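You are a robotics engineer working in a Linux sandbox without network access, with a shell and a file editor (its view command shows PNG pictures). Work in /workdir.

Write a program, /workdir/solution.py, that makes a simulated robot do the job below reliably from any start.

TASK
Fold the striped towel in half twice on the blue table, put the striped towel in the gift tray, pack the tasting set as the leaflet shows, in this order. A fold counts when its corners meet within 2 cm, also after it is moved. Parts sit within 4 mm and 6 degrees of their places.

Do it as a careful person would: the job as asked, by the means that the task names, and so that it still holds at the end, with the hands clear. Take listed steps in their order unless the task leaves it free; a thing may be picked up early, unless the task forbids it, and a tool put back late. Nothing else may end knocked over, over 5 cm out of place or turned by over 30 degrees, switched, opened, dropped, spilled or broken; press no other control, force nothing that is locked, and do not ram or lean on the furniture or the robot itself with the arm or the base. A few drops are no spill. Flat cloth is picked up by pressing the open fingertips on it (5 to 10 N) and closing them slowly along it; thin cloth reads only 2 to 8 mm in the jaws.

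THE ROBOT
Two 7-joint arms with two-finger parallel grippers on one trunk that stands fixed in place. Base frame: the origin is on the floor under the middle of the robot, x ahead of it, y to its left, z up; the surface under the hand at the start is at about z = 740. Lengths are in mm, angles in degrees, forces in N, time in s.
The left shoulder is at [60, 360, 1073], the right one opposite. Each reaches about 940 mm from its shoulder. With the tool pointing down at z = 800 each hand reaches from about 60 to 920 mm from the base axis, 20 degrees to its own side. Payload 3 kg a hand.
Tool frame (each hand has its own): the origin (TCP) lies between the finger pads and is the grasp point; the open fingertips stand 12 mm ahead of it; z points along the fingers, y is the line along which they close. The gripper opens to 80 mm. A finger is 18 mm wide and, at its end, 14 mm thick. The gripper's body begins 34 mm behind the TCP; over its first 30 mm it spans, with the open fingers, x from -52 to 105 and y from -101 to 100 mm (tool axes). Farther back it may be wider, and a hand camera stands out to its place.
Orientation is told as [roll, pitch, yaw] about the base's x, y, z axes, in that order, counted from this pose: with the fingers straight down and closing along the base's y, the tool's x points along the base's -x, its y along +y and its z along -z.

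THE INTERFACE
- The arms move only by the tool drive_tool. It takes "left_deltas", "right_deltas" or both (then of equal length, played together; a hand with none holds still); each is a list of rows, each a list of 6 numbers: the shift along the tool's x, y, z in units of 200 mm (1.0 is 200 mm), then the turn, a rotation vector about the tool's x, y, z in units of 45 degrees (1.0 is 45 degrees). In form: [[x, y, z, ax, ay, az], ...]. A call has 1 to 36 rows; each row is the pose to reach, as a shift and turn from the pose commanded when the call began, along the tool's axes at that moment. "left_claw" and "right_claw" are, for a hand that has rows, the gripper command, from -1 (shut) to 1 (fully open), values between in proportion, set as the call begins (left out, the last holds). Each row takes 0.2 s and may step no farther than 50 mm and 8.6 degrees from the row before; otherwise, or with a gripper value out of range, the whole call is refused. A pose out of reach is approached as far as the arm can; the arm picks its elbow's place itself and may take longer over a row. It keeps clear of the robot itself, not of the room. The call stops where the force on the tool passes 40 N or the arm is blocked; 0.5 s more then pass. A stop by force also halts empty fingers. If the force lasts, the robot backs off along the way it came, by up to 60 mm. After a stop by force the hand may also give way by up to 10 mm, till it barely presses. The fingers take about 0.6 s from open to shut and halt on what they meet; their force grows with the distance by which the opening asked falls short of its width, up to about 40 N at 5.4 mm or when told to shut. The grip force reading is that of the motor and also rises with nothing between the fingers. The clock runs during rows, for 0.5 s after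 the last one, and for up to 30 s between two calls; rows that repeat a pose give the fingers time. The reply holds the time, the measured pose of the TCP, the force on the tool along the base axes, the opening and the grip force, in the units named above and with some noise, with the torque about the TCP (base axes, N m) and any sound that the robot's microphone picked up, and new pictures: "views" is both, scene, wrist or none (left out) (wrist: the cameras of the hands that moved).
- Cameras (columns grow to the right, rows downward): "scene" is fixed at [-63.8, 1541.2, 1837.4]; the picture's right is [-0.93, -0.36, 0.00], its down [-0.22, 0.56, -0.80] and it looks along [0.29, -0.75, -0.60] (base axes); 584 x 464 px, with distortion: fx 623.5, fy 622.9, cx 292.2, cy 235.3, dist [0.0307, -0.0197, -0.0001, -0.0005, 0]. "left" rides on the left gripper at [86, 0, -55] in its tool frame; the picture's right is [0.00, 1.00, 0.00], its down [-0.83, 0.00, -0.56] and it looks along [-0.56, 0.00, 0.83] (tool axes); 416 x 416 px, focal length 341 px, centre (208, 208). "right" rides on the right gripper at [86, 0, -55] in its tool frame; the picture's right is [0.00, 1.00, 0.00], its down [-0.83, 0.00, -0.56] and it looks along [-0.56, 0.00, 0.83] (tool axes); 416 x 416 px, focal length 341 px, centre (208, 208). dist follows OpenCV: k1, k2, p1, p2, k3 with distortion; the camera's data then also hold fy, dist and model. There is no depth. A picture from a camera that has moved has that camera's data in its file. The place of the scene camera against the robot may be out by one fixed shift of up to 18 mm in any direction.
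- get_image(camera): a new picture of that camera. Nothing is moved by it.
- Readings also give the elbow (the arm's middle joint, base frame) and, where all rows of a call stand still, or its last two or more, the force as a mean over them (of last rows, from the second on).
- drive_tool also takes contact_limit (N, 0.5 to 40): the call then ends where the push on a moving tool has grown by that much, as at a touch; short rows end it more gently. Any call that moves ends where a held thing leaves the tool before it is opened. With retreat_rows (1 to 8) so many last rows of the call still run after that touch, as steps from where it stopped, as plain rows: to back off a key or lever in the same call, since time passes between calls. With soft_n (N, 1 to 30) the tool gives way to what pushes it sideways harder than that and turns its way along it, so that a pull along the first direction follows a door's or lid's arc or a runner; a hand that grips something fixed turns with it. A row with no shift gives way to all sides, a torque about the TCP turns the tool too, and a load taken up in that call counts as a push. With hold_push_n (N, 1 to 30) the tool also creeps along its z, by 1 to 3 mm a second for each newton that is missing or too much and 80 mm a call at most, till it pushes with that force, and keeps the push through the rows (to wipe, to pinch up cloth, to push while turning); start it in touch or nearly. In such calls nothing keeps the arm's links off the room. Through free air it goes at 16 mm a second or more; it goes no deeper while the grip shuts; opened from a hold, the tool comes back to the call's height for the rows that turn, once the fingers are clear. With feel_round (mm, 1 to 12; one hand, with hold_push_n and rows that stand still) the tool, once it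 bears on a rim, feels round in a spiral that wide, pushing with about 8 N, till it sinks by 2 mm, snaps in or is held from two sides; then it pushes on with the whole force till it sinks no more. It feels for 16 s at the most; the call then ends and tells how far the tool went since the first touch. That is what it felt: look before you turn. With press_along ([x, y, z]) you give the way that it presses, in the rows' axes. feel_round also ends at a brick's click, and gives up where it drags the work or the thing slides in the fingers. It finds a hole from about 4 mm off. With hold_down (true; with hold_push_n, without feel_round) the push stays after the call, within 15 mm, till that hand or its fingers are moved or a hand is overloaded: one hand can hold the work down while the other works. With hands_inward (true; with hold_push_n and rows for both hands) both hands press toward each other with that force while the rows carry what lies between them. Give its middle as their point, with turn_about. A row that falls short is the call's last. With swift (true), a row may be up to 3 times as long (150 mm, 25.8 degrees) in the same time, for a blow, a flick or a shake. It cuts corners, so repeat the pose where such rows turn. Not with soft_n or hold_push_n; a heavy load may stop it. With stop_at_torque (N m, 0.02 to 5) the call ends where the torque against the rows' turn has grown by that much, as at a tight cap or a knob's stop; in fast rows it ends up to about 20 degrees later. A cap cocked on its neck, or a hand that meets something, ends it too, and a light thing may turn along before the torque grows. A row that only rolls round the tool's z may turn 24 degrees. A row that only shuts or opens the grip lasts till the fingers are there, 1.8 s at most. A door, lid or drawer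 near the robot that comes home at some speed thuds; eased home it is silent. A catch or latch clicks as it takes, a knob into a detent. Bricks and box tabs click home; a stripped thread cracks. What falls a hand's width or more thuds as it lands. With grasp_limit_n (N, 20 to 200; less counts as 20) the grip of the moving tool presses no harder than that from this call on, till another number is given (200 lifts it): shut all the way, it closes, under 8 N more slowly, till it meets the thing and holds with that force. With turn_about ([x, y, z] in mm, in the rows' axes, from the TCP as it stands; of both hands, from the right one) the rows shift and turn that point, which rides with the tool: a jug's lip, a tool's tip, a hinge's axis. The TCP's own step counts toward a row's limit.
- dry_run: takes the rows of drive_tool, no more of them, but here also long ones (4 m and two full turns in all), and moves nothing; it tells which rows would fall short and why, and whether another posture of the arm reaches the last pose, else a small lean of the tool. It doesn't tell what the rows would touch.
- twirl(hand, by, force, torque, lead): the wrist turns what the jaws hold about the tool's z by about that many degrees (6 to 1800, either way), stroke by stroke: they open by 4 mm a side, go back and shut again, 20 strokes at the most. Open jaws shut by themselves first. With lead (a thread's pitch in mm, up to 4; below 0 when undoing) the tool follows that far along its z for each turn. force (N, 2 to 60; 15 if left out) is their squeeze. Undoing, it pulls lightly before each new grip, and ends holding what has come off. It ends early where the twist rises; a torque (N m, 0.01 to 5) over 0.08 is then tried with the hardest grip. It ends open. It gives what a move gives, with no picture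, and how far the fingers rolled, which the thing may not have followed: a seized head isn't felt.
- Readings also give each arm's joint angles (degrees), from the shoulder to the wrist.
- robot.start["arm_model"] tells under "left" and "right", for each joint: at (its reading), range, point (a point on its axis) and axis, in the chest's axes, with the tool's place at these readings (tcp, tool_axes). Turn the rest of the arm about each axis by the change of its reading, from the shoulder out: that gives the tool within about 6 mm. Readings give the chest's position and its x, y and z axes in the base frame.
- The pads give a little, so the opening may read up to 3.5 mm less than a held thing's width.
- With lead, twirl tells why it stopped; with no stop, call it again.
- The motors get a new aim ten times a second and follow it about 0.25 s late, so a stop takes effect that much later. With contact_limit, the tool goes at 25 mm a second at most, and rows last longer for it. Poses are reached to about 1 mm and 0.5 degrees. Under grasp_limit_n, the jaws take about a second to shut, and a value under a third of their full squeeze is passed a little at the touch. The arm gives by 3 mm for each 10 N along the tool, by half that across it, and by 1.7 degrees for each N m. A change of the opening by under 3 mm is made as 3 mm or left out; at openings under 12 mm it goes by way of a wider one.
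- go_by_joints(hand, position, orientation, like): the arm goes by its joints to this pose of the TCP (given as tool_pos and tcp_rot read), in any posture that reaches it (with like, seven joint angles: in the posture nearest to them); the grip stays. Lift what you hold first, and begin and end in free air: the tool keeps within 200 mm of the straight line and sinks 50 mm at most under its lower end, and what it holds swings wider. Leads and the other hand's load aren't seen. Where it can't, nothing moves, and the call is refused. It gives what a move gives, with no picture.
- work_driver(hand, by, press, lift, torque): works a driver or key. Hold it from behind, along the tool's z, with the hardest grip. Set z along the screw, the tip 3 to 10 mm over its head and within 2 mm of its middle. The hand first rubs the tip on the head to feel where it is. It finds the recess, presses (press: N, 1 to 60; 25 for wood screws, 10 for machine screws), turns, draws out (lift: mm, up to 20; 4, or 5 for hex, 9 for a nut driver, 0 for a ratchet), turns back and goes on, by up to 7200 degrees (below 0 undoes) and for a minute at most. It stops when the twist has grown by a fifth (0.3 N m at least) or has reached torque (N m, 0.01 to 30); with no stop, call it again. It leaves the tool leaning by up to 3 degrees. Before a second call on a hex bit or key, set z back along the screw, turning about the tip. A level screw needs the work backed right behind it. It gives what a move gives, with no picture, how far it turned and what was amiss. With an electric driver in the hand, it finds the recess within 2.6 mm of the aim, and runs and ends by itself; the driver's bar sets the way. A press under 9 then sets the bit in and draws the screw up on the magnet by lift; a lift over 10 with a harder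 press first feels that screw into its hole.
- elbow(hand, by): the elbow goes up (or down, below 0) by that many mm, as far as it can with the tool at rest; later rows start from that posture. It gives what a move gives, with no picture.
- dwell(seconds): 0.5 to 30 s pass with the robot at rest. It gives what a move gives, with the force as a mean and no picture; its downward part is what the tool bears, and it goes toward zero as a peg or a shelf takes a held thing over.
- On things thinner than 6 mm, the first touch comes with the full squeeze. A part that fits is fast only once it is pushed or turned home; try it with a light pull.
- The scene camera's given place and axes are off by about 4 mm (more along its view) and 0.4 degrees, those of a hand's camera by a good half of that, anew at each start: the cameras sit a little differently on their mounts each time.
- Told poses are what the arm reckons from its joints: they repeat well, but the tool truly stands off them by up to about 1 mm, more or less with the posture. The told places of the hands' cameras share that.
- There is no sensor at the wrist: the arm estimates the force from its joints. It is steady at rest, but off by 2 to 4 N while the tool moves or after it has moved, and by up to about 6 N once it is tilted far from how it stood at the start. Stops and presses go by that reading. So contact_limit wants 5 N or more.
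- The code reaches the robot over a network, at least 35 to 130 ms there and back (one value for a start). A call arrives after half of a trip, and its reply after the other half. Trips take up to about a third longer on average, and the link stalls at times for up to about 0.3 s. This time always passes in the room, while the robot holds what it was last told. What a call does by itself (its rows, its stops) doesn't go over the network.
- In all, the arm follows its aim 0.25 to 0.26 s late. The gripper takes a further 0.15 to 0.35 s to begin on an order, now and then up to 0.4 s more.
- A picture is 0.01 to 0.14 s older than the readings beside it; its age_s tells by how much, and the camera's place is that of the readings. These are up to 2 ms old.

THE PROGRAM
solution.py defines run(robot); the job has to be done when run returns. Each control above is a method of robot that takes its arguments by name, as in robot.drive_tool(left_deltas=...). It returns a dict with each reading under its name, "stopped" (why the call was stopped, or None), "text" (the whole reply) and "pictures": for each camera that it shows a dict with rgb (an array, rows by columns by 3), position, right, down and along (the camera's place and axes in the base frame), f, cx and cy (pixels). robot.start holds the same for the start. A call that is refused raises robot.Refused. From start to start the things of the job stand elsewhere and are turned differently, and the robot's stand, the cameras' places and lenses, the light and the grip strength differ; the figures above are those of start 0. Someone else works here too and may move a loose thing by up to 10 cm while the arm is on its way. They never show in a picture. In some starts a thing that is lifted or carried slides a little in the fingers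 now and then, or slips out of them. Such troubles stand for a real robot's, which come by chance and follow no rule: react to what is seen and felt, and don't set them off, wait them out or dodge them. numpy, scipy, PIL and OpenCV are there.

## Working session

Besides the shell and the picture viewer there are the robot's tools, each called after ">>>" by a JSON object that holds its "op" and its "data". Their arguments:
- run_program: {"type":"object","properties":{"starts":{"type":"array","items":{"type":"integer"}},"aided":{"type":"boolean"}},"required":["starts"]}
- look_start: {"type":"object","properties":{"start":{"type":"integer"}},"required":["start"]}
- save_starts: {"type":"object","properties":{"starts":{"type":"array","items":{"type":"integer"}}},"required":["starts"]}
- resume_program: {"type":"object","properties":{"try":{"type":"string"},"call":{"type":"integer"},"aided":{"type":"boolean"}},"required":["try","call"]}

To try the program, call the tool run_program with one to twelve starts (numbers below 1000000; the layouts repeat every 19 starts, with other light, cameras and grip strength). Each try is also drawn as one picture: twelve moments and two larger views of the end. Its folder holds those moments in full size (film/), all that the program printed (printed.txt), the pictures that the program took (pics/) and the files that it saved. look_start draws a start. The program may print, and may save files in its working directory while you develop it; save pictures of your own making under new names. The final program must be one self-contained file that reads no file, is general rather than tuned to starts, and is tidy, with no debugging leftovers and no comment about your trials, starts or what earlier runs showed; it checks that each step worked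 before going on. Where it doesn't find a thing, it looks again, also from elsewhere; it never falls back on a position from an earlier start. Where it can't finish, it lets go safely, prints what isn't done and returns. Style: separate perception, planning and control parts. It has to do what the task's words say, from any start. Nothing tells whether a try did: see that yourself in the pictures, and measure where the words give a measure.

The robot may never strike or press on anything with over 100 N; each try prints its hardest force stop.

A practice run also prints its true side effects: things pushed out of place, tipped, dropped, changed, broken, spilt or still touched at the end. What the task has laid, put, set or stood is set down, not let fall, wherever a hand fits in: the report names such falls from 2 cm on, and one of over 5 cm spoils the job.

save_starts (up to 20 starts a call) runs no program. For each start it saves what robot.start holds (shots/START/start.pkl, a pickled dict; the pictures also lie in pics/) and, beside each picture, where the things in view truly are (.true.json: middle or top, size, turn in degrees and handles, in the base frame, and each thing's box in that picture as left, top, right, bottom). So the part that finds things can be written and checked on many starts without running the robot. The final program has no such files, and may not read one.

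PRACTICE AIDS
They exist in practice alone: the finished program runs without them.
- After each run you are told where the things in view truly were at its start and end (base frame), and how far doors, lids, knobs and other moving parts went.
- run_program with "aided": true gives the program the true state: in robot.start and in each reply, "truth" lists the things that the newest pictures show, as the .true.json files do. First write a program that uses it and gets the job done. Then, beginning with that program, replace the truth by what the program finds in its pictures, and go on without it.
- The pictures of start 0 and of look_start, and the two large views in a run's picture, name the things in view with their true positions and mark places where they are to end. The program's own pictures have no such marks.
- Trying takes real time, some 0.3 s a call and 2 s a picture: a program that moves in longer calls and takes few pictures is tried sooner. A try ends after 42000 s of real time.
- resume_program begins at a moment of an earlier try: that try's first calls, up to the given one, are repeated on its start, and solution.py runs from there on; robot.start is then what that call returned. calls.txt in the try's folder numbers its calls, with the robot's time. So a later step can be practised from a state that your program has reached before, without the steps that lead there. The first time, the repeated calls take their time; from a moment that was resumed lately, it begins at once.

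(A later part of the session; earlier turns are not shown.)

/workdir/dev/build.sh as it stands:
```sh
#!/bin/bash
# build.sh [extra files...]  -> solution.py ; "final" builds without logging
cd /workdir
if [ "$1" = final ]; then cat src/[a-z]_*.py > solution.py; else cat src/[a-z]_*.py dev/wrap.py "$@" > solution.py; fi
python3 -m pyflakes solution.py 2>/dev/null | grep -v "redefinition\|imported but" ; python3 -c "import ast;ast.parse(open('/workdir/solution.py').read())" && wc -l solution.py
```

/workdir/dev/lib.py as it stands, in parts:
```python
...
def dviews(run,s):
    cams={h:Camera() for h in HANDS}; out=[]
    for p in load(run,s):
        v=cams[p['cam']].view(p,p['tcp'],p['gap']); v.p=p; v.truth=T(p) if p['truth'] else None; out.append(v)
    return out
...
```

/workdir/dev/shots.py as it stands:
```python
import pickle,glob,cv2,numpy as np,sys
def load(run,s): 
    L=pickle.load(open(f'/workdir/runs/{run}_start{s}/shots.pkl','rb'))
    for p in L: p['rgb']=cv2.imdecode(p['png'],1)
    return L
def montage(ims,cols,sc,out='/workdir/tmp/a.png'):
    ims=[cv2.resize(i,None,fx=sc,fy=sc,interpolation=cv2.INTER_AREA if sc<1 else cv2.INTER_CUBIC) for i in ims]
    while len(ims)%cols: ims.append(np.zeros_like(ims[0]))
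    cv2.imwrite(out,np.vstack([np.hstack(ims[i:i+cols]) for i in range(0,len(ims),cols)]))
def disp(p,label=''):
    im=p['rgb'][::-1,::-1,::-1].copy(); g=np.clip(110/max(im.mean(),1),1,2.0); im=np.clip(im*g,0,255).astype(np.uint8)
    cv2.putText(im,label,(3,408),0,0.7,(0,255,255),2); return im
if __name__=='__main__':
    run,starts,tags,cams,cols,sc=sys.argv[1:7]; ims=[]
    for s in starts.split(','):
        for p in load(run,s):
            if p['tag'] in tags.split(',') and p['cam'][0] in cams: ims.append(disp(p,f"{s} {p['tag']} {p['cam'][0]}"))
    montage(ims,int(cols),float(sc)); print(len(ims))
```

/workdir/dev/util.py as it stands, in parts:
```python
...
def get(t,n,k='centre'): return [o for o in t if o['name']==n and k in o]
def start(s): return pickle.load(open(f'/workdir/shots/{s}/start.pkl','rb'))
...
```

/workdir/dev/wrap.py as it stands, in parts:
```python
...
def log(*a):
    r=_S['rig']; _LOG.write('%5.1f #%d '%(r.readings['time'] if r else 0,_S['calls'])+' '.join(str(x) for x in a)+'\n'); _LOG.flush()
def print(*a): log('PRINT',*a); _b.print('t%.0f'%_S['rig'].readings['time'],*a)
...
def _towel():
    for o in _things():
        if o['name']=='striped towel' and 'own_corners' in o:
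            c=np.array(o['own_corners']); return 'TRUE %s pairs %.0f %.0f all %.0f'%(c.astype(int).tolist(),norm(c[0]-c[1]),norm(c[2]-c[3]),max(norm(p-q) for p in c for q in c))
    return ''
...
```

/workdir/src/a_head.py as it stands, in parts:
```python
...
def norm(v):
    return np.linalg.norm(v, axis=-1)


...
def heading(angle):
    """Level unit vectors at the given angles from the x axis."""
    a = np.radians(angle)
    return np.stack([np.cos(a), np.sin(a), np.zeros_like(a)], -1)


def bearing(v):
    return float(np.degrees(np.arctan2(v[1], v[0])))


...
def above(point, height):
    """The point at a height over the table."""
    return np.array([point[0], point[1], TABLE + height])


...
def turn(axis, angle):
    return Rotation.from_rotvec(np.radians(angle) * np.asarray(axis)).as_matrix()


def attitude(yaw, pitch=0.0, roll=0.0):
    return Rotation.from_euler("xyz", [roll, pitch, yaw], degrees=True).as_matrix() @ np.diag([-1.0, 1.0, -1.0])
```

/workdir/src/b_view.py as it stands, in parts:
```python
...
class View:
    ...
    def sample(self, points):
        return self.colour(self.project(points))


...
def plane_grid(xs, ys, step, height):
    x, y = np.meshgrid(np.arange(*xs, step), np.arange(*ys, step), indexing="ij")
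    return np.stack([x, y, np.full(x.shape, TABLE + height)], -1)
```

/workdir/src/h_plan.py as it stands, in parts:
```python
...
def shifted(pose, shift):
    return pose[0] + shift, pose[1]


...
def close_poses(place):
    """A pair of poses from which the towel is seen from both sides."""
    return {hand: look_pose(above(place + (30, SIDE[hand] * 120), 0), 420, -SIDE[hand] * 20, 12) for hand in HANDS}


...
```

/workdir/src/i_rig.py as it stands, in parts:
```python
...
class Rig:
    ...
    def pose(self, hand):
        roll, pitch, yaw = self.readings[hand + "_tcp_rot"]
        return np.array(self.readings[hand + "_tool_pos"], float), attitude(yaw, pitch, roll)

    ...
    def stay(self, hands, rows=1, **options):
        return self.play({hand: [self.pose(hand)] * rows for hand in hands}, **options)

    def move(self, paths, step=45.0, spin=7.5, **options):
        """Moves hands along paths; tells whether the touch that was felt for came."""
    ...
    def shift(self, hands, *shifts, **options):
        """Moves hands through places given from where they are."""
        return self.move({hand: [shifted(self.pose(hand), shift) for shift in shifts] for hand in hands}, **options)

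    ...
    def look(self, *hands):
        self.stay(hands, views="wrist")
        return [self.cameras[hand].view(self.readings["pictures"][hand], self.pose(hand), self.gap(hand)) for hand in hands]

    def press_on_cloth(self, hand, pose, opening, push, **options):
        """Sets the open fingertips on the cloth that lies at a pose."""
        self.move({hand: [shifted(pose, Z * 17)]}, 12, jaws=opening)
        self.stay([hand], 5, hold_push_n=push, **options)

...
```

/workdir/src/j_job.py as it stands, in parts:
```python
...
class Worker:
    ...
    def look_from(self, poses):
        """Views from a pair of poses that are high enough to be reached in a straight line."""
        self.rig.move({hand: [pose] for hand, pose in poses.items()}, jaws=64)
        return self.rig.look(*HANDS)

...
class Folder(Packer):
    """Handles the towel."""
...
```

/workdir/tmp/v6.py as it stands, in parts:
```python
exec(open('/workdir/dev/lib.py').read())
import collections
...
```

```bash
cd /workdir; for s in 6 11 2 9; do echo == $s; sed -n '/> fold_again/,/share_in/p' runs/024_start$s/log.txt | grep -v "straighten\|find_tray" | cut -c1-230 | sed 's/\.0\([],]\)/\1/g; s/, /,/g' ; done
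```

```text
== 6
 78.3 #36 > fold_again
 92.4 #43   find_cloth [[342,59.2],[342,-136.4],[622.1,-137.2],[623.1,62.3]] sides [280.6 197.5] TRUE [[324,62,736],[326,59,734],[622,58,741],[622,62,743]] pairs 4 4 all 298 
 95.6 #44   . TRUE [[324,62,736],[326,59,734],[622,58,741],[622,62,743]] pairs 4 4 all 298 [[419,67,174],[419,-142,173]]
 97.6 #45   . TRUE [[324,62,736],[326,59,734],[622,58,741],[622,62,743]] pairs 4 4 all 298 [[349,37,49],[350,-112,49]]
 99.0 #46   . TRUE [[324,62,736],[326,59,734],[622,58,741],[622,62,743]] pairs 4 4 all 298 [[355,37,6],[356,-112,6]]
101.5 #47   . TRUE [[342,57,776],[340,55,769],[623,58,741],[622,62,743]] pairs 8 5 all 284 [[375,37,46],[374,-111,46]]
103.3 #48   . TRUE [[348,55,783],[346,53,777],[623,58,741],[622,62,743]] pairs 7 5 all 279 [[365,38,45],[366,-112,45]]
104.8 #49   . TRUE [[362,47,791],[357,47,785],[623,58,741],[622,62,743]] pairs 8 5 all 270 [[358,37,45],[357,-113,45]]
106.4 #50   . TRUE [[347,48,785],[348,48,782],[623,58,741],[622,62,743]] pairs 3 5 all 280 [[349,37,42],[350,-111,42]]
106.4 #50 PRINT Stopped: the towel's end was missed. Not done: fold it again,put the towel in the tray,pack the tasting set.
106.4 #50 > free_hands
122.0 #56 END
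== 11
 60.3 #24 > fold_again
 74.6 #31   find_cloth [[240,117.2],[240,-82.8],[519.9,-84.2],[520.5,118.8]] sides [280.2 201.5] TRUE [[224,117,736],[226,114,734],[522,113,741],[521,116,743]] pairs 4 4 all 298 
 77.9 #32   . TRUE [[224,117,736],[226,114,734],[522,113,741],[521,116,743]] pairs 4 4 all 298 [[319,125,174],[319,-83,174]]
 80.4 #33   . TRUE [[224,117,736],[226,114,734],[522,113,741],[521,116,743]] pairs 4 4 all 298 [[248,95,49],[248,-53,49]]
 81.8 #34   . TRUE [[224,117,736],[226,114,734],[522,113,741],[521,116,743]] pairs 4 4 all 298 [[253,95,5],[255,-54,6]]
 84.4 #35   . TRUE [[243,111,778],[241,109,772],[522,113,741],[522,116,743]] pairs 7 4 all 283 [[274,95,46],[274,-54,46]]
 86.9 #36   . TRUE [[249,107,785],[247,106,779],[522,113,741],[522,116,743]] pairs 6 4 all 278 [[264,95,46],[265,-54,45]]
 88.9 #37   . TRUE [[261,101,790],[258,101,785],[522,113,741],[522,116,743]] pairs 6 4 all 268 [[257,95,44],[257,-54,44]]
 91.3 #38   . TRUE [[246,102,786],[247,101,783],[522,113,741],[522,116,743]] pairs 3 4 all 280 [[248,95,42],[248,-54,42]]
 91.3 #38 PRINT Stopped: the towel's end was missed. Not done: fold it again,put the towel in the tray,pack the tasting set.
 91.3 #38 > free_hands
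107.9 #44 END
== 2
 84.3 #36 > fold_again
 98.6 #43   find_cloth [[342,115],[342,-82.8],[621.6,-83.4],[621.9,119.1]] sides [279.8 200.2] TRUE [[322,116,736],[324,113,734],[620,114,741],[620,117,743]] pairs 4 4 all 298 
101.8 #44   . TRUE [[322,116,736],[324,113,734],[620,114,741],[620,117,743]] pairs 4 4 all 298 [[419,122,174],[420,-86,174]]
103.9 #45   . TRUE [[322,116,736],[324,113,734],[620,114,741],[620,117,743]] pairs 4 4 all 298 [[350,92,48],[349,-56,48]]
105.3 #46   . TRUE [[322,116,736],[324,113,734],[620,114,741],[620,117,743]] pairs 4 4 all 298 [[356,94,6],[356,-57,6]]
107.9 #47   . TRUE [[341,110,779],[340,108,772],[620,114,741],[620,117,743]] pairs 7 4 all 282 [[375,93,45],[374,-56,47]]
109.7 #48   . TRUE [[351,106,787],[348,105,781],[620,114,741],[620,117,743]] pairs 7 4 all 275 [[366,93,45],[365,-56,44]]
111.2 #49   . TRUE [[359,99,792],[356,99,786],[620,114,741],[620,117,743]] pairs 7 4 all 268 [[357,93,44],[359,-56,45]]
112.8 #50   . TRUE [[348,100,787],[348,99,785],[620,114,741],[620,117,743]] pairs 2 4 all 276 [[350,93,43],[349,-56,42]]
115.6 #51   . TRUE [[494,106,894],[493,105,893],[622,114,741],[622,117,743]] pairs 2 4 all 200 [[493,99,150],[493,-50,150]]
120.2 #52   . TRUE [[594,107,813],[593,106,814],[623,114,741],[623,117,743]] pairs 2 4 all 79 [[592,100,70],[591,-50,69]]
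122.2 #53   . TRUE [[621,107,772],[620,106,772],[628,112,741],[628,116,743]] pairs 1 4 all 33 [[619,100,28],[619,-50,28]]
123.5 #54   . TRUE [[629,115,763],[626,113,764],[627,113,741],[627,116,743]] pairs 4 4 all 23 [[619,100,27],[619,-50,28]]
127.2 #55   . TRUE [[636,117,746],[632,116,749],[627,113,741],[627,116,743]] pairs 5 4 all 11 [[579,100,177],[580,-51,177]]
128.6 #56   . TRUE [[636,117,746],[632,116,749],[627,113,741],[627,116,743]] pairs 5 4 all 11 [[578,169,238],[579,-120,237]]
133.4 #58   find_cloth [[487.5,121.6],[484.7,-80],[638.8,-85.1],[633.3,119.9]] sides [150.  203.3] TRUE [[636,117,746],[632,116,749],[627,113,741],[627,116,743]] pairs 5 4 all 11 
133.4 #58 > lay_in_tray
155.8 #64   . TRUE [[634,113,745],[631,112,749],[626,109,741],[626,112,743]] pairs 5 4 all 10 [[506,-64,20]]
157.4 #65   . TRUE [[634,113,745],[631,112,749],[626,109,741],[626,112,743]] pairs 5 4 all 10 [[507,-63,18]]
159.8 #66   . TRUE [[630,108,744],[627,105,747],[620,104,741],[620,107,743]] pairs 5 4 all 11 [[507,-62,19]]
159.8 #66   pinch ('right',4.2,[47,33,-11,127,17,21,-32]) 
165.2 #67   . TRUE [[521,-210,750],[523,-217,753],[500,-211,746],[502,-210,748]] pairs 8 3 all 25 [[658,-374,23]]
167.4 #68   . TRUE [[521,-209,750],[523,-217,753],[500,-211,746],[502,-210,748]] pairs 9 3 all 25 [[658,-374,25]]
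168.6 #69   . TRUE [[521,-209,750],[523,-217,753],[500,-211,746],[502,-210,748]] pairs 9 3 all 25 [[658,-374,141]]
174.2 #71   . TRUE [[521,-209,750],[523,-217,753],[500,-211,746],[502,-210,748]] pairs 9 3 all 25 [[480,-357,343]]
174.2 #71   share_in_tray 1.00 TRUE [[521,-209,750],[523,-217,753],[500,-211,746],[502,-210,748]] pairs 9 3 all 25 
== 9
 64.8 #24 > fold_again
 79.2 #31   find_cloth [[291,87],[291.1,-109.2],[569.4,-112.6],[571.5,87.1]] sides [279.4 198. ] TRUE [[274,88,736],[276,85,734],[572,83,741],[571,86,743]] pairs 4 4 all 298 
 82.3 #32   . TRUE [[274,88,736],[276,85,734],[572,83,741],[571,86,743]] pairs 4 4 all 298 [[367,95,173],[367,-114,174]]
 84.4 #33   . TRUE [[274,88,736],[276,85,734],[572,83,741],[571,86,743]] pairs 4 4 all 298 [[299,64,49],[298,-83,49]]
 85.9 #34   . TRUE [[274,88,736],[276,85,734],[572,83,741],[571,86,743]] pairs 4 4 all 298 [[304,65,6],[304,-85,5]]
 88.3 #35   . TRUE [[290,83,776],[289,81,769],[572,83,741],[571,86,743]] pairs 7 4 all 284 [[323,65,46],[324,-84,46]]
 89.9 #36   . TRUE [[298,80,784],[296,79,777],[572,83,741],[571,86,743]] pairs 7 4 all 278 [[314,65,45],[313,-84,45]]
 91.3 #37   . TRUE [[309,77,788],[303,76,781],[572,83,741],[571,86,743]] pairs 9 4 all 272 [[306,66,45],[307,-84,44]]
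 92.9 #38   . TRUE [[297,77,784],[298,76,781],[572,83,741],[572,86,743]] pairs 3 4 all 278 [[298,65,42],[299,-84,42]]
 95.7 #39   . TRUE [[442,78,893],[441,77,891],[575,83,741],[574,86,743]] pairs 2 4 all 202 [[442,66,151],[441,-81,151]]
 98.3 #40   . TRUE [[541,79,810],[540,78,809],[575,83,741],[575,86,743]] pairs 2 4 all 77 [[541,67,70],[541,-82,70]]
 99.9 #41   . TRUE [[568,79,769],[567,78,768],[581,82,742],[581,85,743]] pairs 2 3 all 30 [[568,67,29],[567,-82,28]]
101.1 #42   . TRUE [[577,80,763],[571,83,759],[581,83,741],[580,86,743]] pairs 8 4 all 23 [[568,67,27],[567,-82,28]]
104.5 #43   . TRUE [[583,83,743],[574,85,749],[581,83,741],[580,86,743]] pairs 11 4 all 11 [[527,68,178],[527,-83,177]]
105.8 #44   . TRUE [[583,83,743],[574,85,749],[581,83,741],[580,86,743]] pairs 11 4 all 11 [[528,138,237],[527,-153,237]]
110.6 #46   find_cloth [[431.5,93.7],[421.5,-107.3],[570.3,-112.2],[582.5,86.6]] sides [150.1 200.2] TRUE [[583,83,743],[574,85,749],[581,83,741],[580,86,743]] pairs 11 4 all 11 
110.6 #46 > lay_in_tray
120.0 #50   . TRUE [[583,83,743],[574,85,749],[581,83,741],[580,86,743]] pairs 11 4 all 11 [[444,-91,20]]
121.6 #51   . TRUE [[583,83,743],[574,85,749],[581,83,741],[580,86,743]] pairs 11 4 all 11 [[444,-90,16]]
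124.1 #52   . TRUE [[578,75,744],[567,75,750],[576,76,741],[575,79,743]] pairs 13 4 all 13 [[445,-90,16]]
124.1 #52   pinch ('right',4.3,[17,27,12,139,-24,14,0]) 
129.9 #53   . TRUE [[446,-302,749],[449,-312,753],[436,-306,746],[443,-304,747]] pairs 11 7 all 16 [[614,-421,24]]
132.0 #54   . TRUE [[445,-302,749],[448,-312,753],[435,-306,746],[442,-304,747]] pairs 11 7 all 16 [[614,-420,25]]
133.4 #55   . TRUE [[445,-302,749],[448,-312,753],[435,-306,746],[442,-304,747]] pairs 11 7 all 16 [[613,-421,142]]
143.8 #59   . TRUE [[445,-302,749],[448,-312,753],[435,-306,746],[442,-304,747]] pairs 11 7 all 16 [[498,-409,341]]
143.8 #59   share_in_tray 1.00 TRUE [[445,-302,749],[448,-312,753],[435,-306,746],[442,-304,747]] pairs 11 7 all 16 
```

```bash
cd /workdir && sed 's/\.0\([],]\)/\1/g; s/, /,/g' runs/024_start4/log.txt | grep -v "confirm" | cut -c1-250 | tail -n +5; grep -h "short by" runs/024_start*/log.txt | cut -c1-330
```

```text
 13.4 #8   survey (Table(edge=336.82563389987763,right=-687,left=510.0),[array([ 0.2,-1. ,-0.2]),array([-0.7, 0.1,-0.6])],[4,4]) (7.7s)
 13.4 #8 > pick green caddy (left yaw 1 pitch 0 cost 0)
 29.0 #14   feel False z 48.9 off [-0.1,0.2,-1.1] F [1.4,1.4,1.2] j35 [-4,5] 
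 41.7 #20 > set_down left [690,420,740]
 44.8 #22   measure_held green caddy [690.2 419.9  22.8] tilt 0.3 sc 0.95 moved [0.5,0.2,0.3] TRUE tea caddy d[-0,-0.9,0.2] tilt 0 
 47.5 #23   feel True z 49.3 off [0.9,0.5,4.7] F [1.8,-0.6,1] j35 [-12,13] 
 50.0 #25 > pick red lid (left yaw -2 pitch 0 cost 0)
 58.7 #31   feel False z 15.1 off [-0.3,-0.5,0.1] F [0.2,0.6,1.8] j35 [-2,4] 
 61.1 #32 > set_down left [420,204,740]
 63.7 #34   measure_held red lid [420.8 203.9  21.8] tilt 0.5 sc 0.99 moved [0.1,-0.1,0.1] TRUE caddy lid d[0.1,-0,0.2] tilt 0 
 66.3 #35   feel True z 15.0 off [-0.3,-0.6,4.8] F [2.2,-0.3,2.8] j35 [0,5] 
 68.5 #37 > fold_once
 72.2 #39   find_cloth [[375.1,113.5],[360,-265.8],[644.7,-263.3],[647.7,116.7]] sides [278.6 379.8] TRUE [[418,127,741],[364,-265,742],[661,-241,741],[584,-85,744]] pairs 396 174 all 441 
 82.3 #44   pinch ('right',2.4,[29,24,8,147,-21,8,57]) 
107.9 #57 PRINT Stopped: the towel could not be pinched. Not done: fold the towel,fold it again,put the towel in the tray,pack the tasting set.
107.9 #57 > free_hands
121.1 #63 END
236.9 #113   !  ['left hand out of reach, approached as far as the arm can: row 23 (row 23: joint 7 at its end (1 is at the shoulder); short by 17.0 mm and 2.0 degrees)'] [([399.1, -238.6, 865.3], [113, 88, -88, 88, 88, 88, 118])] ['move', 'travel', 'insert', 'pack']
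421.2 #218   !  ['left hand out of reach, approached as far as the arm can: row 23 (row 23: joint 7 at its end (1 is at the shoulder); short by 20.0 mm and 4.0 degrees)'] [([404.8, -253.7, 872.1], [111, 88, -89, 83, 88, 89, 118])] ['move', 'travel', 'insert', 'pack']
497.1 #254   !  ['left hand out of reach, approached as far as the arm can: row 23 (row 23: joint 7 at its end (1 is at the shoulder); short by 17.0 mm and 2.0 degrees)'] [([389.2, -236.4, 859.3], [115, 83, -83, 90, 83, 83, 118])] ['move', 'travel', 'insert', 'pack']
223.9 #107   !  ['left hand out of reach, approached as far as the arm can: row 23 (row 23: joint 7 at its end (1 is at the shoulder); short by 6.0 mm and 1.0 degrees)'] [([521.5, -175.0, 822.9], [100, 76, -71, 92, 87, 64, 118])] ['move', 'travel', 'insert', 'pack']
359.6 #183   !  ['left hand out of reach, approached as far as the arm can: row 24 (row 24: joint 7 at its end (1 is at the shoulder); short by 27.0 mm and 5.0 degrees)'] [([520.7, -182.9, 800.9], [100, 78, -70, 90, 90, 64, 118])] ['move', 'travel', 'insert', 'pack']
```

```bash
cd /workdir && cat > dev/cloth.py <<'E'
import re,sys,glob,ast,numpy as np
np.set_printoptions(precision=0,suppress=True,linewidth=200,legacy='1.25')
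def corners(l):
    m=re.search(r'TRUE (\[\[.*?\]\])',l); return np.array(ast.literal_eval(m.group(1)),float) if m else None
for run in sys.argv[1:]:
  for f in sorted(glob.glob(f'/workdir/runs/{run}_start*/log.txt'),key=lambda f:int(re.search(r'start(\d+)',f).group(1))):
    L=open(f).read().split('\n'); s=re.search(r'start(\d+)',f).group(1)
    i=[k for k,l in enumerate(L) if '> lay_in_tray' in l]; j=[k for k,l in enumerate(L) if 'share_in_tray' in l]
    if not i or not j: continue
    a=corners([l for l in L[:i[0]] if 'find_cloth' in l][-1]); b=corners(L[j[-1]])
    pin=[l for l in L[i[0]:j[-1]] if 'pinch (' in l]; gap=[re.search(r"', ([\d.]+)",p).group(1) for p in pin]
    tray=[l for l in L if 'find_tray' in l][0]; row=float(re.search(r'row=([-\d.]+)',tray).group(1))
    final=(row-127+90+90)%180-90-90; rot=np.radians(final+127); R=np.array([[np.cos(rot),-np.sin(rot)],[np.sin(rot),np.cos(rot)]])
    d=lambda c:max(np.linalg.norm(p-q) for p in c for q in c)
    if b is None or a is None: continue
    print(run,s,'before',(a-a[2])[[0,1,3],:2].astype(int).tolist(),'all %.0f'%d(a),'| gap',gap,'turn %.0f'%np.degrees(rot),'after',((b-b[2])[[0,1,3],:2]@R).round().astype(int).tolist(),'all %.0f'%d(b))
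E
python3 dev/cloth.py 023 024; cat > tmp/v8.py <<'E'
exec(open('/workdir/dev/lib.py').read())
ims=[]
for s in (0,2,5,7,8,9,10,12,15):
    v=[v for v in dviews('024',s) if 'lay_in_tray' in v.p['tag']][-1]
    c=np.array(get(v.truth,'striped towel')[0]['centre'])
    G=plane_grid((c[0]-160,c[0]+160),(c[1]-160,c[1]+160),0.8,12)[::-1,::-1]
    im=np.clip(np.nan_to_num(v.sample(G))[...,::-1]*330,0,255).astype(np.uint8).copy(); cv2.putText(im,str(s),(3,30),0,1,(0,255,255),2); ims.append(im)
montage(ims,3,1.0)
E
python3 tmp/v8.py
```

```text
023 0 before [[-3, 4], [-14, 7], [-1, 4]] all 18 | gap ['4.6'] turn 102 after [[-3, -1], [-18, 0], [-1, 0]] all 20
023 1 before [[-6, 4], [-16, 7], [-1, 4]] all 19 | gap ['4.3'] turn 96 after [[-7, 1], [-21, 2], [-1, 0]] all 22
023 3 before [[1, 4], [-4, 3], [0, 3]] all 10 | gap ['6.4'] turn 73 after [[0, 2], [-9, 1], [1, 0]] all 12
023 13 before [[-1, 5], [-12, 10], [0, 5]] all 20 | gap ['5.0'] turn 69 after [[-1, 3], [-14, 3], [0, 1]] all 16
024 0 before [[1, -1], [-7, 2], [0, 3]] all 12 | gap ['3.2'] turn 102 after [[1, -3], [-9, -4], [0, 0]] all 13
024 2 before [[9, 4], [5, 3], [0, 3]] all 11 | gap ['4.2'] turn 83 after [[5, -21], [-3, -24], [1, -2]] all 25
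024 5 before [[2, 0], [-5, 1], [0, 3]] all 12 | gap ['4.2'] turn 13 after [[2, -7], [-8, -7], [1, -1]] all 13
024 7 before [[1, 0], [-7, 3], [0, 3]] all 13 | gap ['4.4'] turn -3 after [[0, -6], [-11, -6], [0, -1]] all 15
024 8 before [[1, 0], [-8, 2], [-1, 3]] all 11 | gap ['4.8'] turn -19 after [[1, -6], [-11, -7], [0, 0]] all 15
024 9 before [[2, 0], [-7, 2], [-1, 3]] all 11 | gap ['4.3'] turn 93 after [[4, -10], [-7, -13], [2, -7]] all 16
024 10 before [[1, 1], [-7, 2], [-1, 3]] all 12 | gap ['4.0'] turn 117 after [[3, -4], [-8, -7], [1, 0]] all 13
024 12 before [[3, -2], [-4, -1], [-1, 3]] all 9 | gap ['3.5'] turn 3 after [[2, -4], [-9, -4], [0, -1]] all 12
024 15 before [[2, 0], [-7, 2], [0, 3]] all 10 | gap ['5.0'] turn 101 after [[1, -5], [-9, -5], [0, -1]] all 13
```

View /workdir/tmp/a.png

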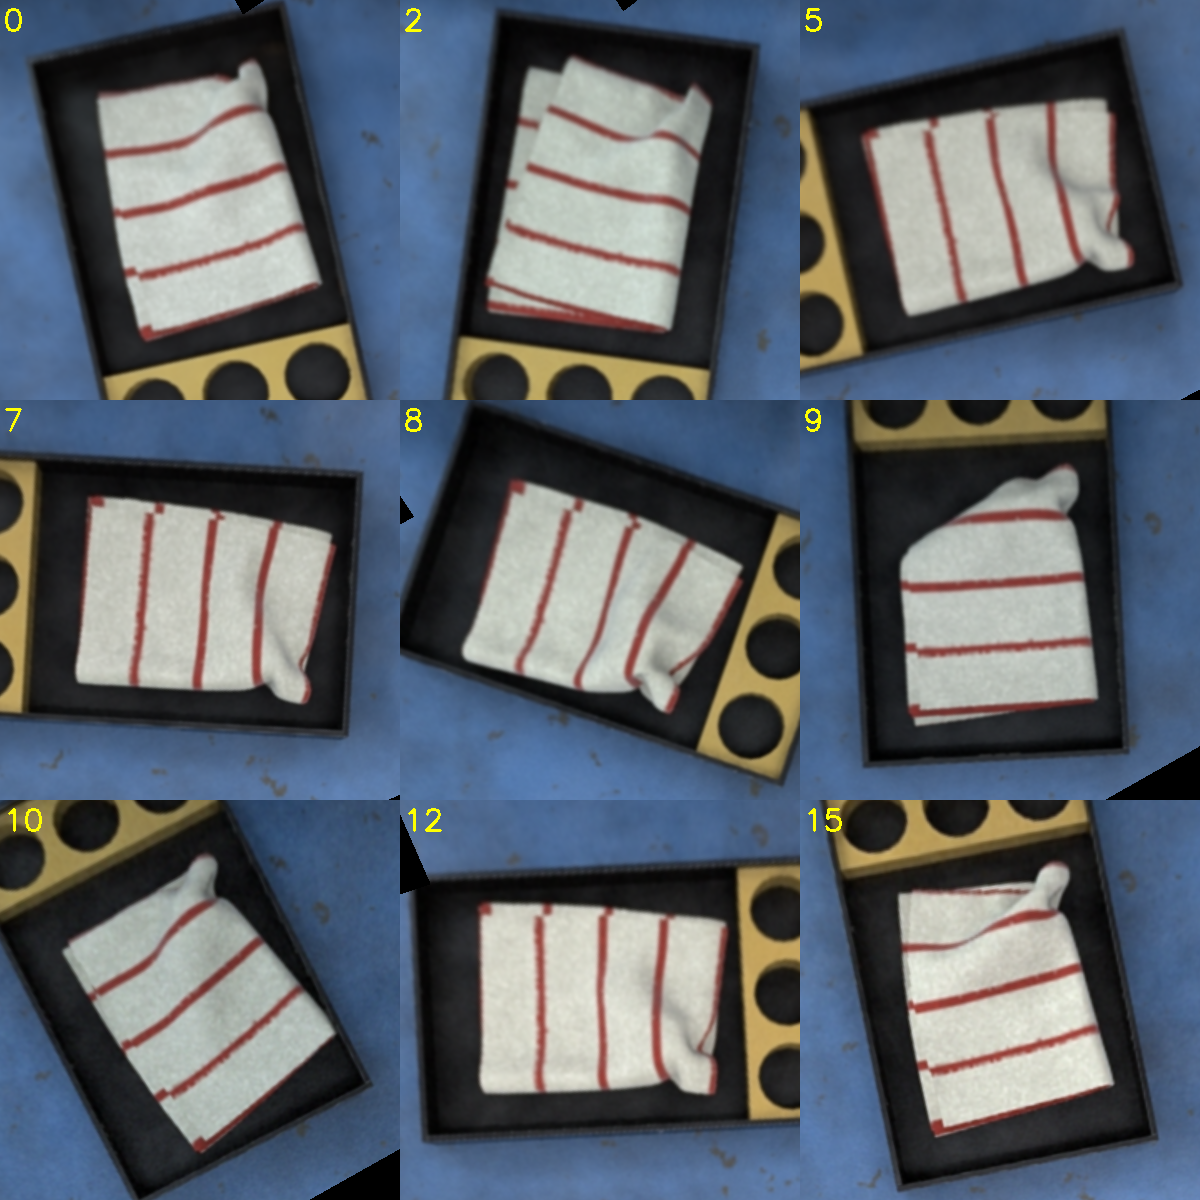

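```bash
cd /workdir && cat > dev/x_snag.py <<'E'
def _run(robot):
    w=Folder(robot); rig=w.rig
    anchor=(above((500,-90),0),attitude(0)); away=heading(bearing(np.array([648,157])-anchor[0][:2]))
    rig.move({'right':[shifted(anchor,Z*200),shifted(anchor,Z*45)]},jaws=50)
    rig.press_on_cloth('right',anchor,50,9,hold_down=True)
    rig.look('left','right')
    def note(t): log(t,_towel()[:110],rig.readings['left_wrist_force'],rig.readings['right_wrist_force'],rig.pose('left')[0])
    note('held')
    rig.shift(['left'],Z*1.5,step=3); note('up')
    for k in range(14):
        rig.shift(['left'],away*4,step=2); note(k)
        if k%5==4: rig.look('left')
E
dev/build.sh dev/x_snag.py
```

```text
1593 solution.py
```

>>> {"op": "resume_program", "data": {"try": "024_start4", "call": 15, "aided": true}}

```text
start 4: the program ran to its end; ended at 54 s after 21 calls; force stops 0; side effects: set caddy green is still touched; set towel is still touched; picture: runs/025_start4/film.png
truly, at the start (base frame, mm): striped towel middle [505.0, -68.0, 741.0], its own corners [[346.0, 121.0, 741.0], [368.0, -273.0, 742.0], [664.0, -257.0, 741.0], [643.0, 135.0, 744.0]], 100% lying open; blue table top [690.0, -90.0, 740.0], turned -90.0 degrees; gift tray top [621.0, -470.0, 745.0], turned 68.0 degrees; gift tray middle [590.0, -457.0, 752.0], turned 68.0 degrees; tea caddy middle [648.0, 157.0, 772.0], turned -125.0 degrees; tea caddy middle [741.0, 320.0, 772.0], turned 109.0 degrees; tasting cup middle [838.0, 192.0, 765.0], turned 115.0 degrees; cup infuser middle [656.0, 290.0, 760.0], turned -70.0 degrees; cup lid middle [568.0, 437.0, 752.0], turned -112.0 degrees; caddy lid middle [508.0, 283.0, 749.0], turned -110.0 degrees; caddy lid middle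 [522.0, 174.0, 749.0], turned -105.0 degrees; leaflet middle [905.0, -95.0, 873.0], turned -90.0 degrees
truly, at the end (base frame, mm): striped towel middle [503.0, -71.0, 742.0], its own corners [[350.0, 126.0, 741.0], [373.0, -272.0, 742.0], [668.0, -250.0, 741.0], [641.0, 87.0, 741.0]], 92% lying open; blue table top [690.0, -90.0, 740.0], turned -90.0 degrees; gift tray top [621.0, -470.0, 745.0], turned 68.0 degrees; gift tray middle [590.0, -457.0, 752.0], turned 68.0 degrees; tea caddy middle [676.0, 206.0, 774.0], turned -125.0 degrees; tea caddy middle [741.0, 320.0, 772.0], turned 109.0 degrees; tasting cup middle [838.0, 192.0, 765.0], turned 115.0 degrees; cup infuser middle [656.0, 290.0, 760.0], turned -70.0 degrees; cup lid middle [568.0, 437.0, 752.0], turned -112.0 degrees; caddy lid middle [508.0, 283.0, 749.0], turned -110.0 degrees; leaflet middle [905.0, -95.0, 873.0], turned -90.0 degrees
```

```bash
cd /workdir && sed 's/\.0\([],]\)/\1/g; s/, /,/g' runs/025_start4/log.txt | cut -c1-200; python3 - <<'E'
exec(open('/workdir/dev/lib.py').read())
montage([disp(p,str(p['call'])) for p in load('025',4)]+[disp(p,str(p['call'])) for p in load('024',4) if p['call'] in (12,39)][:2],3,0.9)
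E
```

```text
 37.7 #4 held TRUE [[346,121,741],[369,-273,742],[664,-257,741],[643,136,744]] pairs 395 394 all 494 [0.7,-0.7,0.5] [-1.8,1.1,8.1] [648.  158.  789.6]
 38.5 #5 up TRUE [[346,121,741],[369,-273,742],[664,-257,741],[643,136,745]] pairs 395 394 all 494 [0.5,-0.9,1] [-1.8,1.1,8] [647.8 158.1 790.5]
 39.5 #6 0 TRUE [[347,125,741],[369,-272,742],[664,-257,741],[645,139,745]] pairs 398 396 all 496 [0.9,1,0.7] [-1.8,1.3,8.1] [649.8 161.4 790.4]
 40.5 #7 1 TRUE [[349,127,741],[368,-271,742],[665,-257,741],[647,142,745]] pairs 398 399 all 498 [1.7,-0.7,1.3] [-1.8,1.2,8.2] [652.2 164.6 790.4]
 41.5 #8 2 TRUE [[351,128,741],[369,-270,742],[667,-253,741],[649,146,745]] pairs 398 399 all 501 [1.4,-0.4,0.2] [-1.7,1.1,7.9] [653.7 168.2 790.4]
 42.5 #9 3 TRUE [[354,128,741],[371,-269,742],[669,-249,741],[651,149,745]] pairs 397 398 all 503 [0.2,-0.2,-0.7] [-1.7,1.3,7.9] [655.4 171.8 790.6]
 43.5 #10 4 TRUE [[358,130,741],[372,-267,742],[671,-246,741],[653,152,746]] pairs 397 398 all 505 [0.7,-0.4,1.5] [-1.6,1.4,8] [658.1 174.9 790.9]
 45.3 #12 5 TRUE [[362,131,741],[375,-266,742],[673,-241,741],[655,156,746]] pairs 397 397 all 506 [0.1,-0.7,0.7] [-1.3,1.4,7.8] [659.9 178.5 790.9]
 46.3 #13 6 TRUE [[368,132,741],[377,-264,742],[675,-236,741],[657,159,746]] pairs 396 395 all 507 [0.5,-0.8,0] [-1.2,1.8,8.5] [662.3 182.1 791.1]
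 47.3 #14 7 TRUE [[372,133,741],[379,-262,742],[677,-232,741],[659,163,746]] pairs 395 395 all 509 [0.6,-2.6,0.5] [-0.5,2.4,6.6] [663.9 185.5 791.2]
 48.4 #15 8 TRUE [[376,135,741],[380,-261,742],[678,-228,741],[661,166,746]] pairs 396 394 all 511 [-1.1,-1.7,-0.8] [-0.4,2.8,7.5] [666.3 188.4 791.3]
 49.4 #16 9 TRUE [[379,136,741],[382,-260,742],[679,-224,741],[663,169,746]] pairs 396 393 all 513 [-1.2,-2,0.2] [0.4,3.3,6.2] [668.1 191.8 790.7]
 51.2 #18 10 TRUE [[381,138,741],[383,-259,742],[680,-221,741],[663,171,746]] pairs 397 392 all 513 [-2.2,-3.9,-0.5] [0.4,3.6,7.1] [669.1 194.9 790.5]
 52.3 #19 11 TRUE [[350,126,741],[373,-272,742],[668,-250,741],[641,83,741]] pairs 399 334 all 492 [0.6,0.4,-1] [-0.2,2.6,7.6] [672.7 199.3 790.8]
 53.3 #20 12 TRUE [[350,126,741],[373,-272,742],[668,-250,741],[641,87,741]] pairs 399 338 all 492 [1.4,-1.4,1.1] [-0.4,2.4,8] [674.5 202.7 790.8]
 54.3 #21 13 TRUE [[350,126,741],[373,-272,742],[668,-250,741],[641,87,741]] pairs 399 338 all 492 [1.3,-0.4,0.5] [-0.1,2.4,7.5] [676.7 206.7 790.9]
 54.3 #21 END
```

View /workdir/tmp/a.png

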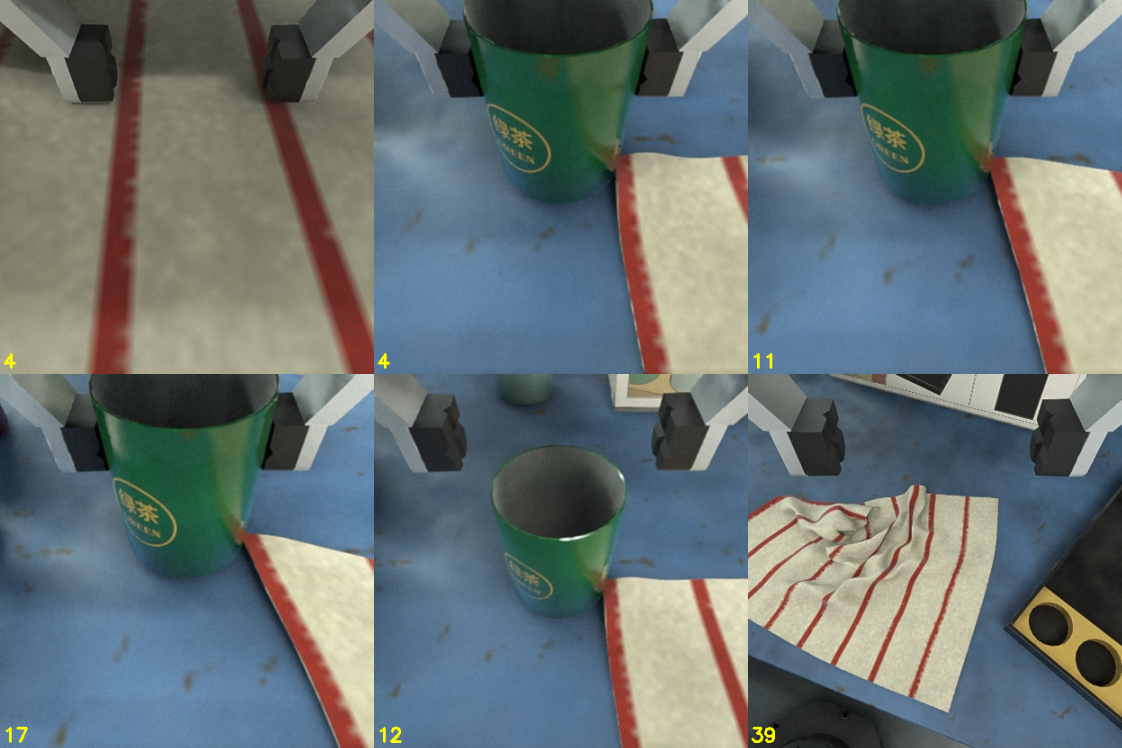

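```bash
cd /workdir && cat > dev/x_snag.py <<'E'
def _run(robot):
    w=Folder(robot); rig=w.rig
    anchor=(above((500,-90),0),attitude(0)); away=heading(bearing(np.array([648,157])-anchor[0][:2]))
    rig.move({'right':[shifted(anchor,Z*200),shifted(anchor,Z*45)]},jaws=50)
    rig.press_on_cloth('right',anchor,50,9,hold_down=True)
    rig.look('left','right')
    def note(t): log(t,_towel()[:110],rig.readings['left_wrist_force'],rig.readings['right_wrist_force'],rig.pose('left')[0])
    note('held')
    rig.shift(['left'],Z*1.5,step=3); note('up')
    rig.shift(['left'],away*12,step=2); note('pull')
    for k in range(3):
        p,r=rig.pose('left')
        for a in (20,40,60,0,-30,-60,0):
            rig.move({'left':[(p,turn(Z,a)@r)]},spin=5); note((k,a))
        rig.shift(['left'],away*8,step=2); note('pull')
    rig.look('left')
E
dev/build.sh dev/x_snag.py; python3 -c "
import cv2
a=cv2.imread('runs/025_start4/film.png'); cv2.imwrite('tmp/a.png',cv2.resize(a[650:950,100:450],None,fx=2.5,fy=2.5))"
```

```text
1597 solution.py
```

>>> {"op": "resume_program", "data": {"try": "024_start4", "call": 15, "aided": true}}

```text
start 4: the program ran to its end; ended at 90 s after 31 calls; force stops 0; side effects: set caddy green is still touched; set towel is still touched; picture: runs/026_start4/film.png
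truly, at the start (base frame, mm): striped towel middle [505.0, -68.0, 741.0], its own corners [[346.0, 121.0, 741.0], [368.0, -273.0, 742.0], [664.0, -257.0, 741.0], [643.0, 135.0, 744.0]], 100% lying open; blue table top [690.0, -90.0, 740.0], turned -90.0 degrees; gift tray top [621.0, -470.0, 745.0], turned 68.0 degrees; gift tray middle [590.0, -457.0, 752.0], turned 68.0 degrees; tea caddy middle [648.0, 157.0, 772.0], turned -125.0 degrees; tea caddy middle [741.0, 320.0, 772.0], turned 109.0 degrees; tasting cup middle [838.0, 192.0, 765.0], turned 115.0 degrees; cup infuser middle [656.0, 290.0, 760.0], turned -70.0 degrees; cup lid middle [568.0, 437.0, 752.0], turned -112.0 degrees; caddy lid middle [508.0, 283.0, 749.0], turned -110.0 degrees; caddy lid middle [522.0, 174.0, 749.0], turned -105.0 degrees; leaflet middle [905.0, -95.0, 873.0], turned -90.0 degrees
truly, at the end (base frame, mm): striped towel middle [507.0, -69.0, 742.0], its own corners [[359.0, 130.0, 741.0], [370.0, -268.0, 742.0], [667.0, -252.0, 741.0], [651.0, 100.0, 741.0]], 94% lying open; blue table top [690.0, -90.0, 740.0], turned -90.0 degrees; gift tray top [621.0, -470.0, 745.0], turned 68.0 degrees; gift tray middle [590.0, -457.0, 752.0], turned 68.0 degrees; tea caddy middle [664.0, 188.0, 773.0], turned -125.0 degrees; tea caddy middle [741.0, 320.0, 772.0], turned 109.0 degrees; tasting cup middle [838.0, 192.0, 765.0], turned 115.0 degrees; cup infuser middle [656.0, 290.0, 760.0], turned -70.0 degrees; cup lid middle [568.0, 437.0, 752.0], turned -112.0 degrees; caddy lid middle [508.0, 283.0, 749.0], turned -110.0 degrees; caddy lid middle [522.0, 174.0, 749.0], turned -105.0 degrees; leaflet middle [905.0, -95.0, 873.0], turned -90.0 degrees
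```

```bash
cd /workdir && sed 's/\.0\([],]\)/\1/g; s/, /,/g' runs/026_start4/log.txt | cut -c1-200 | sed 's/TRUE \[\[[^]]*\],\[[^]]*\],\[[^]]*\],//'
```

```text
 37.7 #4 held [643,136,744]] pairs 395 394 all 494 [1.4,-0.7,0.3] [-1.9,1.2,8.2] [648.  157.9 789.6]
 38.5 #5 up [643,136,745]] pairs 395 394 all 494 [0.9,-0.8,0.8] [-2,1.1,8.2] [647.8 158.  790.5]
 40.3 #6 pull [649,146,745]] pairs 398 399 all 501 [1.1,-0.5,-0.3] [-1.9,1.3,8.2] [653.7 168.4 790.5]
 41.7 #7 (0,20) [658,146,746]] pairs 398 399 all 503 [0,-0.1,-0.5] [-1.6,1.4,8.1] [653.6 168.3 790.7]
 43.1 #8 (0,40) [666,149,746]] pairs 397 397 all 506 [0.3,-1,0.6] [-0.9,1.8,7.9] [654.8 168.  791.2]
 44.8 #9 (0,60) [670,155,744]] pairs 397 395 all 508 [-1,-0.9,0.5] [-0.3,2.4,7.4] [652.4 168.9 789.4]
 47.9 #10 (0,0) [649,146,746]] pairs 399 388 all 493 [0.7,0.4,1.3] [-1,2.2,8.4] [654.5 168.2 791.1]
 49.9 #11 (0,-30) [637,153,745]] pairs 398 395 all 492 [0.2,0.6,-0.3] [-0.5,2.3,6.3] [653.8 168.5 790.6]
 51.9 #12 (0,-60) [631,164,745]] pairs 398 398 all 499 [2.2,-1.2,1.4] [-0.7,2.6,7.4] [653.4 168.2 790.4]
 54.8 #13 (0,0) [648,146,745]] pairs 398 382 all 493 [0.3,0.2,-0.8] [-1.1,2,8.2] [653.5 168.8 790.1]
 56.4 #14 pull [652,153,745]] pairs 397 392 all 502 [1.9,-1.1,0] [-1,2,7.8] [658.3 175.4 790.3]
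 58.0 #15 (1,20) [661,152,745]] pairs 397 392 all 505 [0,-0.3,1.1] [-0.7,2.5,7.2] [658.  175.  790.3]
 59.6 #16 (1,40) [670,155,746]] pairs 397 394 all 508 [-0.1,-1.8,-1.7] [0.1,2.7,6.5] [658.6 175.2 790.8]
 61.0 #17 (1,60) [674,158,745]] pairs 397 394 all 510 [-1.3,-2.2,-0.3] [-0.1,3.4,8] [657.4 175.3 790. ]
 64.1 #18 (1,0) [651,153,745]] pairs 398 391 all 495 [1.4,-0.4,1] [-0.7,3.3,8.2] [659.5 176.3 790.4]
 66.1 #19 (1,-30) [638,161,745]] pairs 397 399 all 496 [1.9,-1.3,0.4] [-0.6,2.8,8.3] [657.9 175.4 790. ]
 67.9 #20 (1,-60) [634,173,745]] pairs 398 398 all 504 [-0.6,0.1,2.4] [-0.5,3.2,7.8] [658.5 174.8 790.5]
 71.1 #21 (1,0) [650,153,746]] pairs 398 381 all 497 [0.8,-0.7,0.8] [-1,2.8,8.6] [658.4 176.1 790.7]
 72.7 #22 pull [653,159,746]] pairs 395 390 all 503 [0.8,-1,0.3] [-0.7,3,8.2] [661.7 182.3 790.8]
 74.3 #23 (2,20) [662,158,745]] pairs 396 391 all 506 [-0.2,-0.4,0.6] [-0.9,2.8,9.7] [661.2 182.4 790.6]
 75.7 #24 (2,40) [672,159,746]] pairs 396 393 all 510 [0,-2.9,0.6] [-0.3,3.7,7.7] [662.2 181.6 790.6]
 77.3 #25 (2,60) [651,100,741]] pairs 398 352 all 491 [1,-0.6,1.4] [-0.8,2.7,8.8] [662.1 183.7 790.2]
 80.5 #26 (2,0) [651,100,741]] pairs 398 352 all 491 [2.3,0.2,0.8] [-0.4,2.6,8.1] [661.4 181.4 791.7]
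 82.2 #27 (2,-30) [651,100,741]] pairs 398 352 all 491 [1.1,0,0.9] [-0.9,2.5,9.2] [661.8 183.5 790.5]
 84.2 #28 (2,-60) [651,100,741]] pairs 398 352 all 491 [2.4,0.6,0.7] [-0.3,3.1,7.9] [662.5 182.  790.9]
 87.2 #29 (2,0) [651,100,741]] pairs 398 352 all 491 [0.9,0.1,-0.2] [-1.2,1.8,9.9] [661.  181.8 790.7]
 88.8 #30 pull [651,100,741]] pairs 398 352 all 491 [1.5,-0.7,0.4] [-0.2,2.6,7.4] [665.3 188.8 790.5]
 89.6 #31 END
```

```bash
cd /workdir && ls runs | tail -3 && python3 - <<'E'
import cv2,glob,numpy as np
ims=[]
for r in ('025','026'):
    f=sorted(glob.glob(f'runs/{r}_start4/film/*.png'))[-1]; a=cv2.imread(f); print(f,a.shape)
    ims.append(cv2.resize(a[130:370,100:340],None,fx=2.2,fy=2.2,interpolation=cv2.INTER_CUBIC))
cv2.imwrite('tmp/a.png',np.hstack(ims))
E
```

```text
024_start9
025_start4
026_start4
runs/025_start4/film/11_54s.png (400, 640, 3)
runs/026_start4/film/11_90s.png (400, 640, 3)
```

View /workdir/runs/026_start4/film.png

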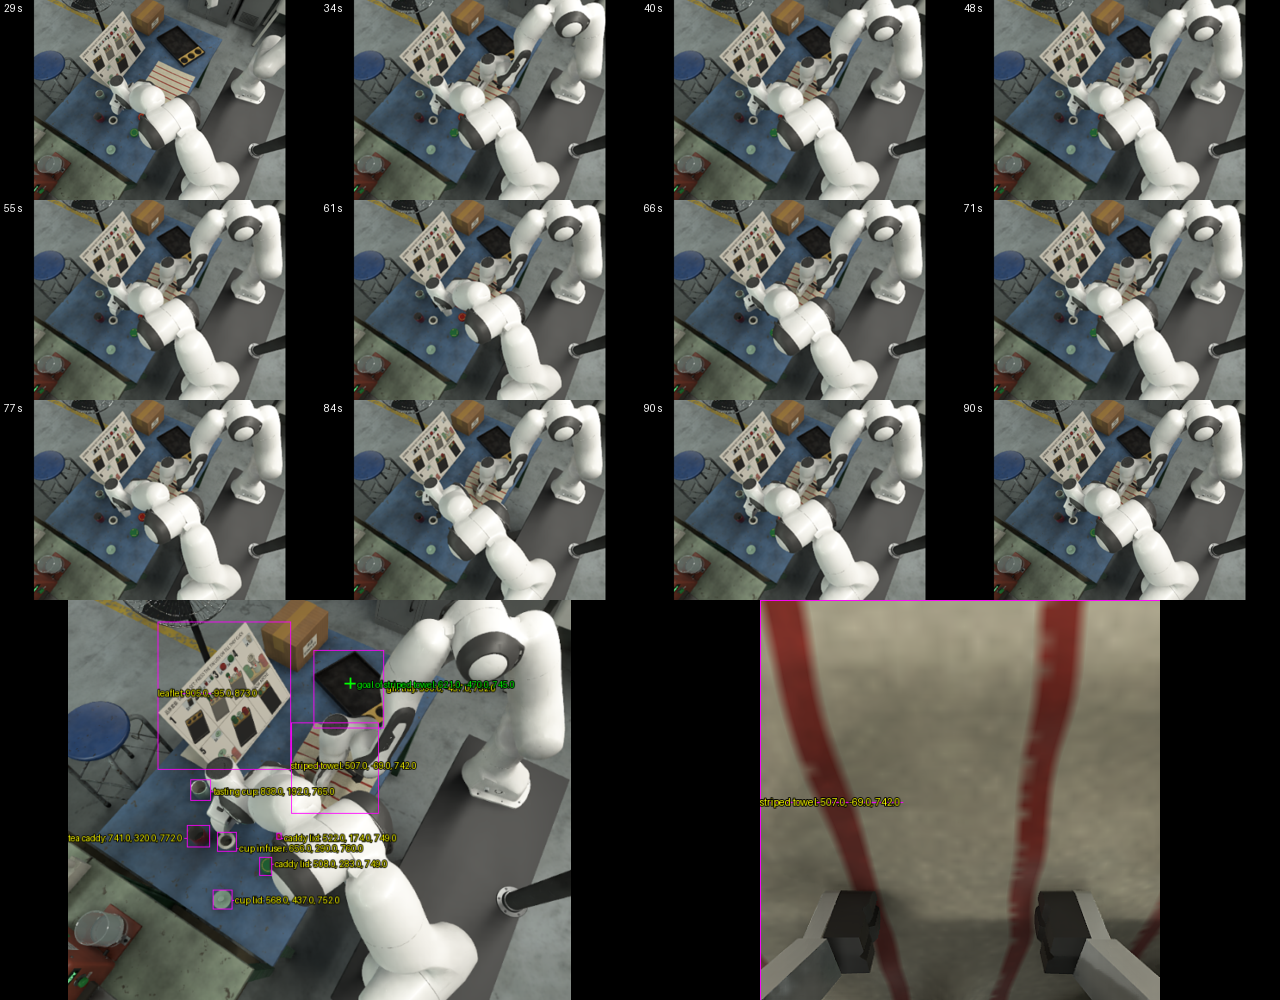

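```bash
cd /workdir && cat > dev/x_snag.py <<'E'
def _run(robot):
    w=Folder(robot); rig=w.rig
    anchor=(above((475,-178),0),attitude(0)); away=heading(bearing(np.array([648,157])-anchor[0][:2]))
    rig.move({'right':[shifted(anchor,Z*200),shifted(anchor,Z*45)]},jaws=50)
    rig.press_on_cloth('right',anchor,50,9,hold_down=True)
    rig.look('left','right')
    def note(t): log(t,_towel()[:110],rig.readings['left_wrist_force'],rig.readings['right_wrist_force'],rig.pose('left')[0])
    note('held')
    rig.shift(['left'],Z*1.5,away*65+Z*1.5,step=5); note('pull')
    rig.shift(['left'],Z*100,(40,200,100),(40,263,5),(40,263,-1),step=15)
    rig.stay(['left'],jaws=64); rig.shift(['left'],Z*100); rig.shift(['right'],Z*100); note('free')
    w.look_from(close_poses(np.array([505,-68.]))); note('seen')
E
dev/build.sh dev/x_snag.py
```

```text
1593 solution.py
```

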